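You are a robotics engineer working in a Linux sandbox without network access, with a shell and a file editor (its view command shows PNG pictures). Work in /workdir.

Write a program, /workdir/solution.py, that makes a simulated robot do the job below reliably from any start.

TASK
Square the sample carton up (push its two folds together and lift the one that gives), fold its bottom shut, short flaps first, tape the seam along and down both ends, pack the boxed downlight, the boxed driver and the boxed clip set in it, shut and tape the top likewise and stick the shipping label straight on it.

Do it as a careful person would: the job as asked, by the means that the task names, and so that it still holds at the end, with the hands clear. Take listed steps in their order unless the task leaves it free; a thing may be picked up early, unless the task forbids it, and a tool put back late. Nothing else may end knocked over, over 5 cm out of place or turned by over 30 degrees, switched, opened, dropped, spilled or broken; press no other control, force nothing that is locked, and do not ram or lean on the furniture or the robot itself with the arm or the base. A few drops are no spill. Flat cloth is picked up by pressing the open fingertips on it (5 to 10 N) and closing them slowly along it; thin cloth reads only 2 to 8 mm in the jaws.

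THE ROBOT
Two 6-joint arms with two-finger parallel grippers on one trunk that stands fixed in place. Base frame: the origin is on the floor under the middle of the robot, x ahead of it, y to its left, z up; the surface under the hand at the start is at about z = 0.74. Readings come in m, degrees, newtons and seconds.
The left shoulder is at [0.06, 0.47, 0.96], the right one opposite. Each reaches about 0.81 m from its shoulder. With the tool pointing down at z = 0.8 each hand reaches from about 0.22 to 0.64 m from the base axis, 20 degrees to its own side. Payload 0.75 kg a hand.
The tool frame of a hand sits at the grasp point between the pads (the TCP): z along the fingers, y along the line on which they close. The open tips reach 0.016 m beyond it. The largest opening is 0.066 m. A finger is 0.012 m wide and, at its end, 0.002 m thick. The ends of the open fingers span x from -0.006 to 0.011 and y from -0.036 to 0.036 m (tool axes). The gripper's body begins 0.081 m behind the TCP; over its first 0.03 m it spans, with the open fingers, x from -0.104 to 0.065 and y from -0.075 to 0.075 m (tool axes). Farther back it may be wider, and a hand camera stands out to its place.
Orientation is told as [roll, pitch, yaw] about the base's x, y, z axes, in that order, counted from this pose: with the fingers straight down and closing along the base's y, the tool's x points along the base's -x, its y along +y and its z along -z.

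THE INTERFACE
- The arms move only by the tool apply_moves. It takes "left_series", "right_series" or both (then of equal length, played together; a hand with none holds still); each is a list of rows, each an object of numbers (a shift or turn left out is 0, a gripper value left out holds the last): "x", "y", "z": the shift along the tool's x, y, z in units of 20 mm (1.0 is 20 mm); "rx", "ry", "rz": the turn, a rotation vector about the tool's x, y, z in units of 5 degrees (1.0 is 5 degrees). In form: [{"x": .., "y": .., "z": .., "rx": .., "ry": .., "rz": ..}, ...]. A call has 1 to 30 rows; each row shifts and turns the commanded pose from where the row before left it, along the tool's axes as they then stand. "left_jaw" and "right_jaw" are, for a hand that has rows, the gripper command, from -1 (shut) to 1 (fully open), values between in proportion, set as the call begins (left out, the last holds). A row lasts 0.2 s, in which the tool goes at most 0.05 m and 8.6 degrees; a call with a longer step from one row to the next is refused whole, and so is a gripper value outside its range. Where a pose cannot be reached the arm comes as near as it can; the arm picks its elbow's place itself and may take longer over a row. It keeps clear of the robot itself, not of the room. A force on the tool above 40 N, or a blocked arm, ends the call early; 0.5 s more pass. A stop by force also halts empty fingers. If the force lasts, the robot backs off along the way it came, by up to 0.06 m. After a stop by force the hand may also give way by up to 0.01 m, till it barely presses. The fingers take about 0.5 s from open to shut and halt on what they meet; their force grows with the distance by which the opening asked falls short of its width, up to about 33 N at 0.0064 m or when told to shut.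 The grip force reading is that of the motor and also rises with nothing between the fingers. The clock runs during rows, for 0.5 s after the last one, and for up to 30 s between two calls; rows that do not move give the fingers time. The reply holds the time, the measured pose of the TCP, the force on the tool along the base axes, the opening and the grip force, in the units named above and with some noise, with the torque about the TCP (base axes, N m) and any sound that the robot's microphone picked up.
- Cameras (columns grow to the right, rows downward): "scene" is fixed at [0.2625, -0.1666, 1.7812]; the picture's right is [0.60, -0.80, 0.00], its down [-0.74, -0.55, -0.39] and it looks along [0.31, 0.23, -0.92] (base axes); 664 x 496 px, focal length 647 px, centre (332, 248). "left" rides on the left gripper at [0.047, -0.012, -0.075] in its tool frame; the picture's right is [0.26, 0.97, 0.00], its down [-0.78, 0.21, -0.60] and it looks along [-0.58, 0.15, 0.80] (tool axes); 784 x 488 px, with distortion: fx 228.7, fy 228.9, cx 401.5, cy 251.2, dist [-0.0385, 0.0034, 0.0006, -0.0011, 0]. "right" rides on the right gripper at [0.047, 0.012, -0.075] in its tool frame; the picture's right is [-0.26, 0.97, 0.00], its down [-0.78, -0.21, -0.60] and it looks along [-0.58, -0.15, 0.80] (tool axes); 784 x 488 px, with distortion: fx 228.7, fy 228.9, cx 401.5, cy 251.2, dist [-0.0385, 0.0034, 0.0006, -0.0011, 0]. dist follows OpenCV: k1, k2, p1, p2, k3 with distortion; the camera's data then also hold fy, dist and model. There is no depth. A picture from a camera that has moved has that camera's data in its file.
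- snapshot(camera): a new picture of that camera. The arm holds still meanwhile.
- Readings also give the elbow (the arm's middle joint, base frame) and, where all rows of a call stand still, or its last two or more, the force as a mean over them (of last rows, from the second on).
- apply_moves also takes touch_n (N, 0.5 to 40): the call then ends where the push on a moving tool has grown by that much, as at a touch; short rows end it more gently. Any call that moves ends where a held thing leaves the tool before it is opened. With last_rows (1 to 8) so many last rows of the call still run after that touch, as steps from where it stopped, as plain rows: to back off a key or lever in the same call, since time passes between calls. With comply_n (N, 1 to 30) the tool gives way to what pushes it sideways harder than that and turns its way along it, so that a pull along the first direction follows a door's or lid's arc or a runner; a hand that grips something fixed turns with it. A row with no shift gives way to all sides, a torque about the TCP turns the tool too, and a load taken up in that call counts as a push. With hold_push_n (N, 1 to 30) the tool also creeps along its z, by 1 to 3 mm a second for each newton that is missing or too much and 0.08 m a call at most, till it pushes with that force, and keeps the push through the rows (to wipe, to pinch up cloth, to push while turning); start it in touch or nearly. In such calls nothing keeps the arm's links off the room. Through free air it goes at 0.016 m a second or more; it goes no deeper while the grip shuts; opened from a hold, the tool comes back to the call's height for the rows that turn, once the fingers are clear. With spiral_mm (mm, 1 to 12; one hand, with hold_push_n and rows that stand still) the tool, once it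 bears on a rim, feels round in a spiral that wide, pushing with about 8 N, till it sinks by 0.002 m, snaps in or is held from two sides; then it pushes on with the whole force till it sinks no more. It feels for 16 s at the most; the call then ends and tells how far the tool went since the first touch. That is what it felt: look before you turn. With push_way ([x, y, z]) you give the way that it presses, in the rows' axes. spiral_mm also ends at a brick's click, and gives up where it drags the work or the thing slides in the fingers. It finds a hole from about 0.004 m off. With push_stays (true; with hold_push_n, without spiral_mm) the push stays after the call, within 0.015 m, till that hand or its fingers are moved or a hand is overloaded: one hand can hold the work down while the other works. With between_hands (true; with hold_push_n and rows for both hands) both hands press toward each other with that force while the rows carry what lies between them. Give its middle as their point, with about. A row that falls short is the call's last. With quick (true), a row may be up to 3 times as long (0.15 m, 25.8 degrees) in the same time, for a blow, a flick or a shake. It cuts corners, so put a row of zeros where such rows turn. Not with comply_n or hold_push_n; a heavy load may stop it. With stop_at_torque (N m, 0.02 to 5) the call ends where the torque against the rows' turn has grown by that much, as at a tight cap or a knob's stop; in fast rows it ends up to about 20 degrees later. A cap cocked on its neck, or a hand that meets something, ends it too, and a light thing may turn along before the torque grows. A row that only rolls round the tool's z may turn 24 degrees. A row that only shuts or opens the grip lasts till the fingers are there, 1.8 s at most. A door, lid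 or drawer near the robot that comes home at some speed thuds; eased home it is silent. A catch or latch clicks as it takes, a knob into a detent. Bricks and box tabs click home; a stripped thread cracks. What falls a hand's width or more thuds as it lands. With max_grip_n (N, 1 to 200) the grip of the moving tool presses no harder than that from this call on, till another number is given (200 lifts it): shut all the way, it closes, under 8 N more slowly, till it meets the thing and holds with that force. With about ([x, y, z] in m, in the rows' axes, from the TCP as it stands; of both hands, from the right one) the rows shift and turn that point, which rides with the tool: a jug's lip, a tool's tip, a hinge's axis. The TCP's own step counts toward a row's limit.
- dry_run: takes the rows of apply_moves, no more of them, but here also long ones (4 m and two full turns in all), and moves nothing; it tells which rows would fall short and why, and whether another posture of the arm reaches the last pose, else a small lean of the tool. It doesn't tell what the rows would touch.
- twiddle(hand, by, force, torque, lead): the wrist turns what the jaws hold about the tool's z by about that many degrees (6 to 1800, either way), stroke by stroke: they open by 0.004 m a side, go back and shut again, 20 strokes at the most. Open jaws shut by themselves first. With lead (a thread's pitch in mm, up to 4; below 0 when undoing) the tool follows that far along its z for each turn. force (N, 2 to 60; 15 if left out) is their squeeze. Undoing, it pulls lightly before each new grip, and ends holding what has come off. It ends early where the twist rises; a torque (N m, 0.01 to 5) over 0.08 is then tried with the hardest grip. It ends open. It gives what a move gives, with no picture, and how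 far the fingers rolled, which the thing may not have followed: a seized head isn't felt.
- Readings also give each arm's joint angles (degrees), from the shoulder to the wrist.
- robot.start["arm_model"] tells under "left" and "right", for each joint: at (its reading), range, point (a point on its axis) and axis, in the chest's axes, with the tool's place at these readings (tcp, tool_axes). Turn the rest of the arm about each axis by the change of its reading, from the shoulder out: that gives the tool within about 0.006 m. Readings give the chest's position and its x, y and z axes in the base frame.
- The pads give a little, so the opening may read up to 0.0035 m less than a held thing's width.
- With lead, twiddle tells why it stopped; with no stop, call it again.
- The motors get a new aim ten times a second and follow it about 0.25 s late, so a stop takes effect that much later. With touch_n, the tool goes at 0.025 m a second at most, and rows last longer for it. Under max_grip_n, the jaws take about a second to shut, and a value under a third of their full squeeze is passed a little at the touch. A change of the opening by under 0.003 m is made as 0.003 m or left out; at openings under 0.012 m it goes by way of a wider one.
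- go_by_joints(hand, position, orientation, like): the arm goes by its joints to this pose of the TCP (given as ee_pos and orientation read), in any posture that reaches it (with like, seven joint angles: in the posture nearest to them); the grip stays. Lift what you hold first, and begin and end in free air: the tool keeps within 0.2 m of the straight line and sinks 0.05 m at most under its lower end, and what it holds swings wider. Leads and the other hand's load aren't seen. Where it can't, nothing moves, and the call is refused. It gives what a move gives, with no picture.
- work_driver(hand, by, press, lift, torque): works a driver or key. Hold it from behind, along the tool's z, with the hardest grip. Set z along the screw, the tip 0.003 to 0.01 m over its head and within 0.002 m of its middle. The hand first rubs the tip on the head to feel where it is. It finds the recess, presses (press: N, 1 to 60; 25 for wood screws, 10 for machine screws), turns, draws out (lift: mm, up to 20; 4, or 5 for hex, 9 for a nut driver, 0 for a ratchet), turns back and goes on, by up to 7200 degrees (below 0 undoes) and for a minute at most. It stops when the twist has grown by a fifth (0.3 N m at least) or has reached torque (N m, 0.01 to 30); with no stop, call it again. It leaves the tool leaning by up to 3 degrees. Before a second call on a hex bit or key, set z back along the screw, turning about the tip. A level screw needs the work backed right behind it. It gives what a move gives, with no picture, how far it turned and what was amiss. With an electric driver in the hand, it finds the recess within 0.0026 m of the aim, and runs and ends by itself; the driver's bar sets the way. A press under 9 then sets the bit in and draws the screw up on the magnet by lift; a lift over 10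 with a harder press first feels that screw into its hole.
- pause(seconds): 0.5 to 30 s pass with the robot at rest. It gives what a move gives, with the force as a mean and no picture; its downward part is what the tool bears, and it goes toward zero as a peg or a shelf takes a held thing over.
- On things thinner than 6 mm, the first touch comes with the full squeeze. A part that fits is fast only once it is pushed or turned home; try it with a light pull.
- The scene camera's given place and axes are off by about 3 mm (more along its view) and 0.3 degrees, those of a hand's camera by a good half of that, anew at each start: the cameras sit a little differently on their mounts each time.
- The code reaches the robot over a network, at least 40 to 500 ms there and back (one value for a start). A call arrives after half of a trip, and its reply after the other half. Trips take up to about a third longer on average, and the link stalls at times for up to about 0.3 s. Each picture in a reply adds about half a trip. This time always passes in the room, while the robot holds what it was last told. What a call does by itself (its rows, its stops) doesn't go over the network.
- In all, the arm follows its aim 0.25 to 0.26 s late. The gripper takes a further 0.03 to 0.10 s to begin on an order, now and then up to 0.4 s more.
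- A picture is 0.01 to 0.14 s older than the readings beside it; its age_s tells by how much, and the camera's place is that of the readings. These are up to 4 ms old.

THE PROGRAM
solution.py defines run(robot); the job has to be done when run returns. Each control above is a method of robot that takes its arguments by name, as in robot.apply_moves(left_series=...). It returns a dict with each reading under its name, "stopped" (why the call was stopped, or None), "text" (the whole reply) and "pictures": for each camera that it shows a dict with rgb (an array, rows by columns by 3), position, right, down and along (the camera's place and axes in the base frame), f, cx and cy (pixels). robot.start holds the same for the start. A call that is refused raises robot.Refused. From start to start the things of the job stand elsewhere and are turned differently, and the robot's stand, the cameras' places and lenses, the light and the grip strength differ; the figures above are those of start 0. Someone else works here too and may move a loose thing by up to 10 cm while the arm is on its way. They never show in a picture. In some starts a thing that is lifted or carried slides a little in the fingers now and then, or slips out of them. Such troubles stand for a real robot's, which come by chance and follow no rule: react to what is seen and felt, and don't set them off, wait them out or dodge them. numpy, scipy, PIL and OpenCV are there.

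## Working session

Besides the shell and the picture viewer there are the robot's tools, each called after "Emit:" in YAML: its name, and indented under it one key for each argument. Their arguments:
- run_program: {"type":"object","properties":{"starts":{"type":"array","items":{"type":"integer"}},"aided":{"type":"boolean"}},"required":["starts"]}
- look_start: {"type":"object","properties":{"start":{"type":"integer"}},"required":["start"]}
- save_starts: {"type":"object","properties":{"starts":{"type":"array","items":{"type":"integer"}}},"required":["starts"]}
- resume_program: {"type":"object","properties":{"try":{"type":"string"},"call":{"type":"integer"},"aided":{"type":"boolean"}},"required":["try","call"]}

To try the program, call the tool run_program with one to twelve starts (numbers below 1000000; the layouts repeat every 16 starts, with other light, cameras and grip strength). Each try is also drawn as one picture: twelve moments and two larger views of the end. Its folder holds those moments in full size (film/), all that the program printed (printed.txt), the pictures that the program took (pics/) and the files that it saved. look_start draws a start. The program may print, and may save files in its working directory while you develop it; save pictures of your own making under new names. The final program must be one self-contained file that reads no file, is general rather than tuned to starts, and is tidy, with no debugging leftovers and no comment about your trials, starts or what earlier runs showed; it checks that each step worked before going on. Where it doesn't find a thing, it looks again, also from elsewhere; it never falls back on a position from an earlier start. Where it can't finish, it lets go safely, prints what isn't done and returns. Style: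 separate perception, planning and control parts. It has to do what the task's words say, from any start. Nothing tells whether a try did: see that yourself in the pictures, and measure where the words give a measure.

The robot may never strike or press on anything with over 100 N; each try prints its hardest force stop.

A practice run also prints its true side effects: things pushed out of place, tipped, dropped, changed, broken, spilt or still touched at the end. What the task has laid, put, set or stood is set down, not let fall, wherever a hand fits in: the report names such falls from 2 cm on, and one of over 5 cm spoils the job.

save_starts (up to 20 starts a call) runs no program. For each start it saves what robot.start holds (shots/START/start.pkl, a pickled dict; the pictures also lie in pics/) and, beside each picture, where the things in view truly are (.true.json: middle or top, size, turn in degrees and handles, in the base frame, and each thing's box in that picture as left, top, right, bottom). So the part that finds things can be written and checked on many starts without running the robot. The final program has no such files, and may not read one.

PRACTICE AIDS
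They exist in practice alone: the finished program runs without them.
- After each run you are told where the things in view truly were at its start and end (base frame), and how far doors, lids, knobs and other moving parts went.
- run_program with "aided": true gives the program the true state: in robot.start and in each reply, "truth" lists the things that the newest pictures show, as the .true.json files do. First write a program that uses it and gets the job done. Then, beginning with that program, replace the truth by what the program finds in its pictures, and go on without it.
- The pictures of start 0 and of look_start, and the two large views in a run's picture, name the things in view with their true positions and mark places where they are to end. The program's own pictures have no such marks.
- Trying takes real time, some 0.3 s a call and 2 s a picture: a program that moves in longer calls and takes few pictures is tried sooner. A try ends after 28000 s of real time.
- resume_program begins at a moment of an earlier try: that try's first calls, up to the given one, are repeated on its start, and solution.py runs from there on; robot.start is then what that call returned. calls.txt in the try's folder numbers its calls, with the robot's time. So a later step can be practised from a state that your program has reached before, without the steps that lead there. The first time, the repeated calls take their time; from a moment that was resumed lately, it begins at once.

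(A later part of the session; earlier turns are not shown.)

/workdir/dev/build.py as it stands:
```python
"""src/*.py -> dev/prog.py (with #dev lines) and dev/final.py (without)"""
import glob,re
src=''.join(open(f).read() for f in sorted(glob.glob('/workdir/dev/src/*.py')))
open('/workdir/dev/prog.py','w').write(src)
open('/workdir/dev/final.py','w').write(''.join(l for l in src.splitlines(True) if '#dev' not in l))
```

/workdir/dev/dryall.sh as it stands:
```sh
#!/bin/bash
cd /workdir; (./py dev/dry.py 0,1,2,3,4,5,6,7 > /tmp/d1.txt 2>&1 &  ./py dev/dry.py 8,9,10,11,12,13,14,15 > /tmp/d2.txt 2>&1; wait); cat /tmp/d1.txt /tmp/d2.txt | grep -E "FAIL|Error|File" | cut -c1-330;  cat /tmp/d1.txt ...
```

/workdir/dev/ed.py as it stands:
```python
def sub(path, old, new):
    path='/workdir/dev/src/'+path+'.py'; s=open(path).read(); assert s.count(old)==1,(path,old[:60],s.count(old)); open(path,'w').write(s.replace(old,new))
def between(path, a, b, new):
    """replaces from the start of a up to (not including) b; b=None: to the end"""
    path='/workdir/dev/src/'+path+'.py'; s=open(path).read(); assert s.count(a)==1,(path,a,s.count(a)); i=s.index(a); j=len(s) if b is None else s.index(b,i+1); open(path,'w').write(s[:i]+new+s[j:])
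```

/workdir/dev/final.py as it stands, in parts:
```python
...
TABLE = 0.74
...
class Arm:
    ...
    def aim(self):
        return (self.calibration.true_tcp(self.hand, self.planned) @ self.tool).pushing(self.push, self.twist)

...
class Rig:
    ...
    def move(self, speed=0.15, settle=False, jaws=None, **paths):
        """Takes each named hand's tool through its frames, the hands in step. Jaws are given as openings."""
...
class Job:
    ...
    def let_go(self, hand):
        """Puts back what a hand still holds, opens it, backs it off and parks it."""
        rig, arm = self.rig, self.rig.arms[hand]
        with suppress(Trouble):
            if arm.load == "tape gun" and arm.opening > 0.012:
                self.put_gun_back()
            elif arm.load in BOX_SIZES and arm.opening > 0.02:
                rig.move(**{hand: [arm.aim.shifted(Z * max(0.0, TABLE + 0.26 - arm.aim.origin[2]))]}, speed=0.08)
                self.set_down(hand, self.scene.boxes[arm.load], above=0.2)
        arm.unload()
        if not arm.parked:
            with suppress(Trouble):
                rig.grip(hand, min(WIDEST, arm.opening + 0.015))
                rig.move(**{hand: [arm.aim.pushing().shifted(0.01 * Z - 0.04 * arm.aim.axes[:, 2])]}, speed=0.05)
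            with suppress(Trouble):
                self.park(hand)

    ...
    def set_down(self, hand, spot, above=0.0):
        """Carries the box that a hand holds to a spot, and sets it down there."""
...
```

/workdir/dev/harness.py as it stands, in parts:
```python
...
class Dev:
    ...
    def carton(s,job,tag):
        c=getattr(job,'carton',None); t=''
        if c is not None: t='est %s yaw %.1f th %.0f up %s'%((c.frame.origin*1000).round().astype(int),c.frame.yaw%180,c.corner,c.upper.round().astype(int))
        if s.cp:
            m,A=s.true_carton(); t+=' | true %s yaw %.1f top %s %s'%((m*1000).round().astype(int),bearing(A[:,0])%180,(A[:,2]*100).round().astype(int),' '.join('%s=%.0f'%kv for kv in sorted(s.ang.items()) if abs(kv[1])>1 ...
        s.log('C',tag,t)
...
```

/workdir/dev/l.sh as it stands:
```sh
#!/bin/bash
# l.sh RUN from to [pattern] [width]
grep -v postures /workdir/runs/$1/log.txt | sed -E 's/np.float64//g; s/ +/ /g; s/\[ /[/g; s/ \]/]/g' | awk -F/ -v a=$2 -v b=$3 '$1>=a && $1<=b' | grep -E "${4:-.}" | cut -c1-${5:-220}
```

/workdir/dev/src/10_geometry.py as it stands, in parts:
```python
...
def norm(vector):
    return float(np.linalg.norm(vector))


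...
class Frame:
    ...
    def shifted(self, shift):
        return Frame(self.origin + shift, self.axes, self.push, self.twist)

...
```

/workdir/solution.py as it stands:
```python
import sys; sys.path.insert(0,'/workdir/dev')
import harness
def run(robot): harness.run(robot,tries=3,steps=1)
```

```bash
cd /workdir && grep -n "TROUBLE\|STOPPED\|OPENING\|thud" runs/091_start4/log.txt | cut -c1-220 | head -20; grep -h "TROUBLE\|STOPPED" runs/095_*/log.txt runs/091_*/log.txt | cut -d' ' -f2- | cut -c1-110 | sed 's/row [0-9]*//' | sort | uniq -c | sort -rn | head -30; cat dev/src/48_plan_packing.py
```

```text
18:116/222 TROUBLE Trouble the left hand is held up by something make_room:2205 <genexpr>:2205 set_aside:2224 transfer:2259 set_down:2284
20:118/227 HEARD thud
40:212/423 STOPPED stopped in row 3 (right hand): the held thing left the tool; the commanded pose is now the measured one
48:252/555 TROUBLE OutOfReach the right arm's joints cannot follow at [0.4 0.1 0.9]: [56. 62. 24. 24. 65. 48.] square_up:2316 overbend:2357 move:1910 course:1793 trace:1058
54:277/609 TROUBLE OutOfReach the right arm's joints cannot follow at [0.4 0.1 0.9]: [56. 65. 18. 24. 69. 48.] square_up:2316 overbend:2357 move:1910 course:1793 trace:1058
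60:302/662 TROUBLE OutOfReach the right arm's joints cannot follow at [0.4 0.1 0.9]: [57. 67. 13. 23. 70. 50.] square_up:2316 overbend:2357 move:1910 course:1793 trace:1058
      7 TROUBLE Trouble the long flaps are not shut seal:2502 fold_long_flaps:2490 check_shut:2495
      6 TROUBLE Trouble the tape gun is not to be seen take_gun:2608 see_gun:2217 search:2182
      6 TROUBLE OutOfReach the tape gun lies so that it cannot be taken take_gun:2609 plan_gun_lift:2603
      5 STOPPED stopped in  (right hand): the held thing left the tool; the commanded pose is now the measured on
      3 TROUBLE Trouble the left hand is held up by something pack:2641 put_in:2663 pick_box:2270 move:1916 settle:194
      3 TROUBLE Trouble a short flap does not stay down fold_short_flaps:2428
      3 TROUBLE OutOfReach the downlight cannot be taken so that it goes into the carton pack:2759 plan_putting_in:277
      3 STOPPED stopped in  (left hand): the held thing left the tool; the commanded pose is now the measured one
      2 TROUBLE Trouble the tape gun is not to be seen seal:2588 tape_seam:2735 persist:2107 take_gun:2608 see_gun:221
      2 TROUBLE Trouble the left hand is held up by something make_room:2205 <genexpr>:2205 set_aside:2224 transfer:22
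      2 TROUBLE Trouble the driver is not in the hand make_room:2205 <genexpr>:2205 set_aside:2224 transfer:2258 pick_
      2 TROUBLE Trouble a move was stopped: stopped in  (left hand): the held thing left the tool; the commanded 
      2 TROUBLE OutOfReach the tape gun lies so that it cannot be taken seal:2588 tape_seam:2735 persist:2107 take_gun
      2 TROUBLE OutOfReach the right arm's joints cannot follow at [ 0.3 -0.2  0.9]: [  34.   24.  147.  149.   69. -1
      2 TROUBLE OutOfReach the downlight cannot be taken so that it goes into the carton pack:2641 plan_putting_in:265
      1 TROUBLE Trouble the tape gun does not lie in its place return_gun:2635
      1 TROUBLE Trouble the driver has been moved make_room:2289 <genexpr>:2289 hand_over:2315 transfer:2339 pick_box:
      1 TROUBLE Trouble the downlight has been moved pack:2641 put_in:2663 pick_box:2268
      1 TROUBLE Trouble the downlight does not lie where it was set make_room:2205 <genexpr>:2205 set_aside:2224 trans
      1 TROUBLE Trouble the clip set is not in the hand make_room:2286 <genexpr>:2286 set_aside:2305 transfer:2339 pic
      1 TROUBLE Trouble a move was stopped: stopped in  (right hand): the held thing left the tool; the commanded
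      1 TROUBLE Trouble a move was stopped: stopped in  (right hand): the held thing left the tool; the commande
      1 TROUBLE OutOfReach the tape gun lies so that it cannot be taken seal:2588 tape_seam:2751 persist:2107 return_g
      1 TROUBLE OutOfReach the tape gun lies so that it cannot be taken return_gun:2631 take_gun:2609 plan_gun_lift:26
      1 TROUBLE OutOfReach the right arm's joints cannot follow at [0.4 0.1 0.9]: [57. 67. 13. 23. 70. 50.] square_up:
      1 TROUBLE OutOfReach the right arm's joints cannot follow at [0.4 0.1 0.9]: [57. 64. 20. 23. 64. 51.] square_up:
      1 TROUBLE OutOfReach the right arm's joints cannot follow at [0.4 0.1 0.9]: [57. 62. 24. 24. 63. 49.] square_up:
      1 TROUBLE OutOfReach the right arm's joints cannot follow at [0.4 0.1 0.9]: [56. 65. 18. 24. 69. 48.] square_up:
      1 TROUBLE OutOfReach the right arm's joints cannot follow at [0.4 0.1 0.9]: [56. 62. 25. 23. 64. 49.] square_up:
      1 TROUBLE OutOfReach the right arm's joints cannot follow at [0.4 0.1 0.9]: [56. 62. 24. 24. 65. 48.] square_up:


# ======================================================================================
# Planning: packing. The hand is nearly as wide as the carton, so it leans to keep its body in the middle.
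# ======================================================================================

BERTHS = {"downlight": (0.0, -0.036, -20), "driver": (-0.045, 0.02, 9), "clip set": (0.063, 0.022, 10)}


def carton_floor(carton):
    return standing(*carton.frame.origin[:2], TABLE + 2 * BOARD, wrap(carton.frame.yaw, 180))


def berth(carton, name, size, turned):
    """The frame of a box as it is set down on the carton's floor, tilted with the hand."""
    x, y, tilt = BERTHS[name]
    _, width, height = size
    return carton_floor(carton) @ Frame([x, y, (width * abs(sin(tilt)) + height * cos(tilt)) / 2],
                                        turn(X, tilt) @ turn(Z, turned))


def over_carton(tips):
    return tips.shifted(Z * (TABLE + 0.235 - tips.origin[2]))


def plan_way_in(carton, tips):
    """From over the rim down to fingertips near the floor. The hand's body passes the flaps in the middle."""
    floor = carton_floor(carton)
    aside = floor.axes[:, 1] * floor.local(tips.at([0, 0, -0.105]))[1]
    high = over_carton(tips.shifted(-aside))
    return [high.turned(turn(floor.axes[:, 0], -10 * (tips.axes[:, 2] @ floor.axes[:, 1] > 0))),
            tips.shifted(0.125 * Z - aside), tips.shifted(0.055 * Z), tips]


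def plan_packing(box, name, carton, obstacles, margin=3.0):
    """The grip on a box, and its turn in the carton, that leave the left hand the most room in there."""
    floor, skin = carton_floor(carton), hand_solids(box.size[1] + 0.008).skin(0.015)

    def room(choice):
        body = floor.local((berth(carton, name, box.size, choice[1]) @ choice[0] @ FINGERTIP.inverse()).at(skin))
        return min(LENGTH / 2 - np.abs(body[body[:, 2] < 0.195, 0]).max(), 0.016)

    choices = [(box_grip(box.size, back, pitch, along=along), turned)
               for along in (0, 0.12, -0.12) for pitch in (0, 7, -7, 14, -14, 21, -21, 28, -28)
               for back in (False, True) for turned in (0, 180)]
    for grip, turned in sorted(choices, key=lambda choice: -round(room(choice), 3)):
        start, way_in = box.frame @ grip, plan_way_in(carton, berth(carton, name, box.size, turned) @ grip)
        if room((grip, turned)) > 0.009 and can_work_at("left", start, obstacles):
            way = carrying("left", over_carton(hover_over(start)), way_in[0], box.size, grip)
            if can_carry("left", [hover_over(start)] + way + way_in, margin):
                return grip, turned
    return None


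def is_handy(scene, name, box):
    """Whether the left hand will be able to pack a box from where it lies."""
    carton = upright_carton(*choose_packing_place(scene), 180, closed_below=True)
    return plan_packing(box, name, carton, scene.obstacles(but=name) + carton.solids(), 7.0) is not None


def plan_shoving(carton, tips):
    """After the downlight is set down at these fingertips: the shut ones come down beside it, and push it
    to the wall, which makes room for the other boxes."""
    floor = carton_floor(carton)
    tips = floor.inverse() @ tips
    return [floor @ Frame([tips.origin[0], y, z], turn(X, tilt - BERTHS["downlight"][2]) @ tips.axes)
            for y, z, tilt in ((-0.02, 0.07, -12), (0.014, 0.06, 5), (0.014, 0.012, 5), (-0.026, 0.012, -16),
                               (-0.015, 0.014, -10))]
```

```bash
cd /workdir && dev/l.sh 091_start4 100 135 "" 200 | head -20; cat runs/091_start4/printed.txt | head; ls runs/091_start4 runs/095_start7; for r in 095_start7 095_start17 095_start15 095_start1; do echo $r; grep "TROUBLE\|STOPPED\|OPENING\|thud" runs/$r/log.txt | cut -c1-170 | head -8; done
```

```text
103/188 T est [595. 54. 756.] 92 boxed driver [589 53 756] yaw 93.0 tilt 0
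112/205 at driver l [596 69 753] miss [0 1 -1 0 0 0] F [3 -3 0] op 48 q [30 65 43 28 53 106] |
113/207 has driver l [589 94 822] miss [2 2 -10 1 1 0] F [10 -5 -3] op 48 q [28 53 52 27 56 106] |
115/220 SETTLE left 0.025 [-14.5 -1.1 -15.5] [-3.7 1.8 12.6]
116/222 SETTLE left 0.012 [-13.1 -1.6 -15.8] [11.5 -0.4 17.1]
116/222 TROUBLE Trouble the left hand is held up by something make_room:2205 <genexpr>:2205 set_aside:2224 transfer:2259 set_down:2284
116/222 l [599 402 785] miss [13 2 16 -1 -3 1] F [12 0 17] op 45 q [8 33 101 -19 16 -152] |
118/227 HEARD thud
125/236 C seen 247/247 doubt 0.2 [256] est [391 -108 747] yaw 83.5 th 2 up [0 0 0 0] | true [385 -110 747] yaw 83.8 top [99 -11 0] th=2
128/236 T est [487. 357. 761.] -144 boxed downlight [480 355 761] yaw 35.0 tilt 0
128/236 T est [601. 404. 756.] 5 boxed driver [595 395 782] yaw -169.0 tilt 28
128/236 T est [283. 233. 755.] 177 boxed clip set [275 230 755] yaw 177.0 tilt 0
131/236 C flat est [391 -108 746] yaw 83.5 th 2 up [0 0 0 0] | true [385 -110 747] yaw 83.8 top [99 -11 0] th=2
Trouble: the left hand is held up by something
Trouble: the right arm's joints cannot follow at [0.4 0.1 0.9]: [56. 62. 24. 24. 65. 48.]
Trouble: the right arm's joints cannot follow at [0.4 0.1 0.9]: [56. 65. 18. 24. 69. 48.]
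Trouble: the right arm's joints cannot follow at [0.4 0.1 0.9]: [57. 67. 13. 23. 70. 50.]
runs/091_start4:
calls.txt
dev.pkl
film
film.png
log.txt
pics
printed.txt
solution.py

runs/095_start7:
calls.txt
dev.pkl
film
film.png
log.txt
pics
printed.txt
solution.py
095_start7
567/1157 TROUBLE Trouble the tape gun does not lie in its place return_gun:2635
594/1199 STOPPED stopped in row 13 (right hand): the held thing left the tool; the commanded pose is now the measured one
594/1199 TROUBLE Trouble a move was stopped: stopped in row 13 (right hand): the held thing left the tool; the commanded pose is now the measured one return_gun:2632 put_
607/1209 TROUBLE OutOfReach the tape gun lies so that it cannot be taken return_gun:2631 take_gun:2609 plan_gun_lift:2603
607/1209 TROUBLE OutOfReach the tape gun lies so that it cannot be taken seal:2588 tape_seam:2751 persist:2107 return_gun:2631 take_gun:2609
639/1261 TROUBLE OutOfReach the tape gun lies so that it cannot be taken take_gun:2609 plan_gun_lift:2603
643/1261 TROUBLE OutOfReach the tape gun lies so that it cannot be taken take_gun:2609 plan_gun_lift:2603
647/1261 TROUBLE OutOfReach the tape gun lies so that it cannot be taken take_gun:2609 plan_gun_lift:2603
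095_start17
095_start15
84/129 STOPPED stopped in row 4 (left hand): the held thing left the tool; the commanded pose is now the measured one
84/129 TROUBLE Trouble a move was stopped: stopped in row 4 (left hand): the held thing left the tool; the commanded pose is now the measured one make_room:2286 <genexpr>
095_start1
105/159 TROUBLE Trouble the clip set is not in the hand make_room:2286 <genexpr>:2286 set_aside:2305 transfer:2339 pick_box:2359
364/768 STOPPED stopped in row 4 (right hand): the held thing left the tool; the commanded pose is now the measured one
365/769 TROUBLE Trouble a move was stopped: stopped in row 4 (right hand): the held thing left the tool; the commanded pose is now the measured one seal:2588 tape_seam:27
414/866 TROUBLE Trouble the tape gun is not to be seen take_gun:2608 see_gun:2217 search:2182
430/926 TROUBLE Trouble the tape gun is not to be seen take_gun:2608 see_gun:2217 search:2182
446/986 TROUBLE Trouble the tape gun is not to be seen take_gun:2608 see_gun:2217 search:2182
446/986 TROUBLE Trouble the tape gun is not to be seen seal:2588 tape_seam:2735 persist:2107 take_gun:2608 see_gun:2217
487/1088 TROUBLE Trouble the tape gun is not to be seen take_gun:2608 see_gun:2217 search:2182
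```

```bash
cd /workdir && cat > /tmp/e.py <<'E'
from ed import *
sub('60_job','''                rig.move(**{hand: [arm.aim.shifted(Z * max(0.0, TABLE + 0.26 - arm.aim.origin[2]))]}, speed=0.08)
                self.set_down(hand, self.scene.boxes[arm.load], above=0.2)
''','''                spot = self.scene.boxes[arm.load]
                above = 0.2 * (not self.carton.lies and norm((arm.aim.origin - spot.frame.origin)[:2]) > 0.06)
                rig.move(**{hand: [arm.aim.shifted(Z * max(0.0, TABLE + 0.06 + above - arm.aim.origin[2]))]}, speed=0.08)
                self.set_down(hand, spot, above)
''')
E
./py /tmp/e.py && python3 dev/build.py && time dev/dryall.sh 2>&1 | tail -20; cp dev/stub.py solution.py; cat solution.py
```

```text
B near (pick_box) 30 x6;B near (set_down) 31 x4;G left (tape_top) 10 x32;hands (dab) 9 x16;hands (fold_short_flaps) 2 x32;hands (press) 4 x32;l carton (put_in) -2 x48;l downlight (overbend) 6 x2;l downlight (tumble) 5 x1;l fixt (bend_far_flap) 8 x14;l fixt (pick_box) 5 x4;l joint (pick_box) 4 x1;l joint (press_label) 4 x1;l joint (put_in) 1 x1;l joint (set_down) 4 x1;r carton (lay_label) -1 x16;r fixt (lay_label) 8 x6;r joint (pick_box) 3 x1;r sing (tape_top) 6 x3;import sys; sys.path.insert(0,'/workdir/dev')
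import harness
def run(robot): harness.run(robot,tries=3)
real	3m27.887s
user	6m40.453s
sys	0m7.345s
```

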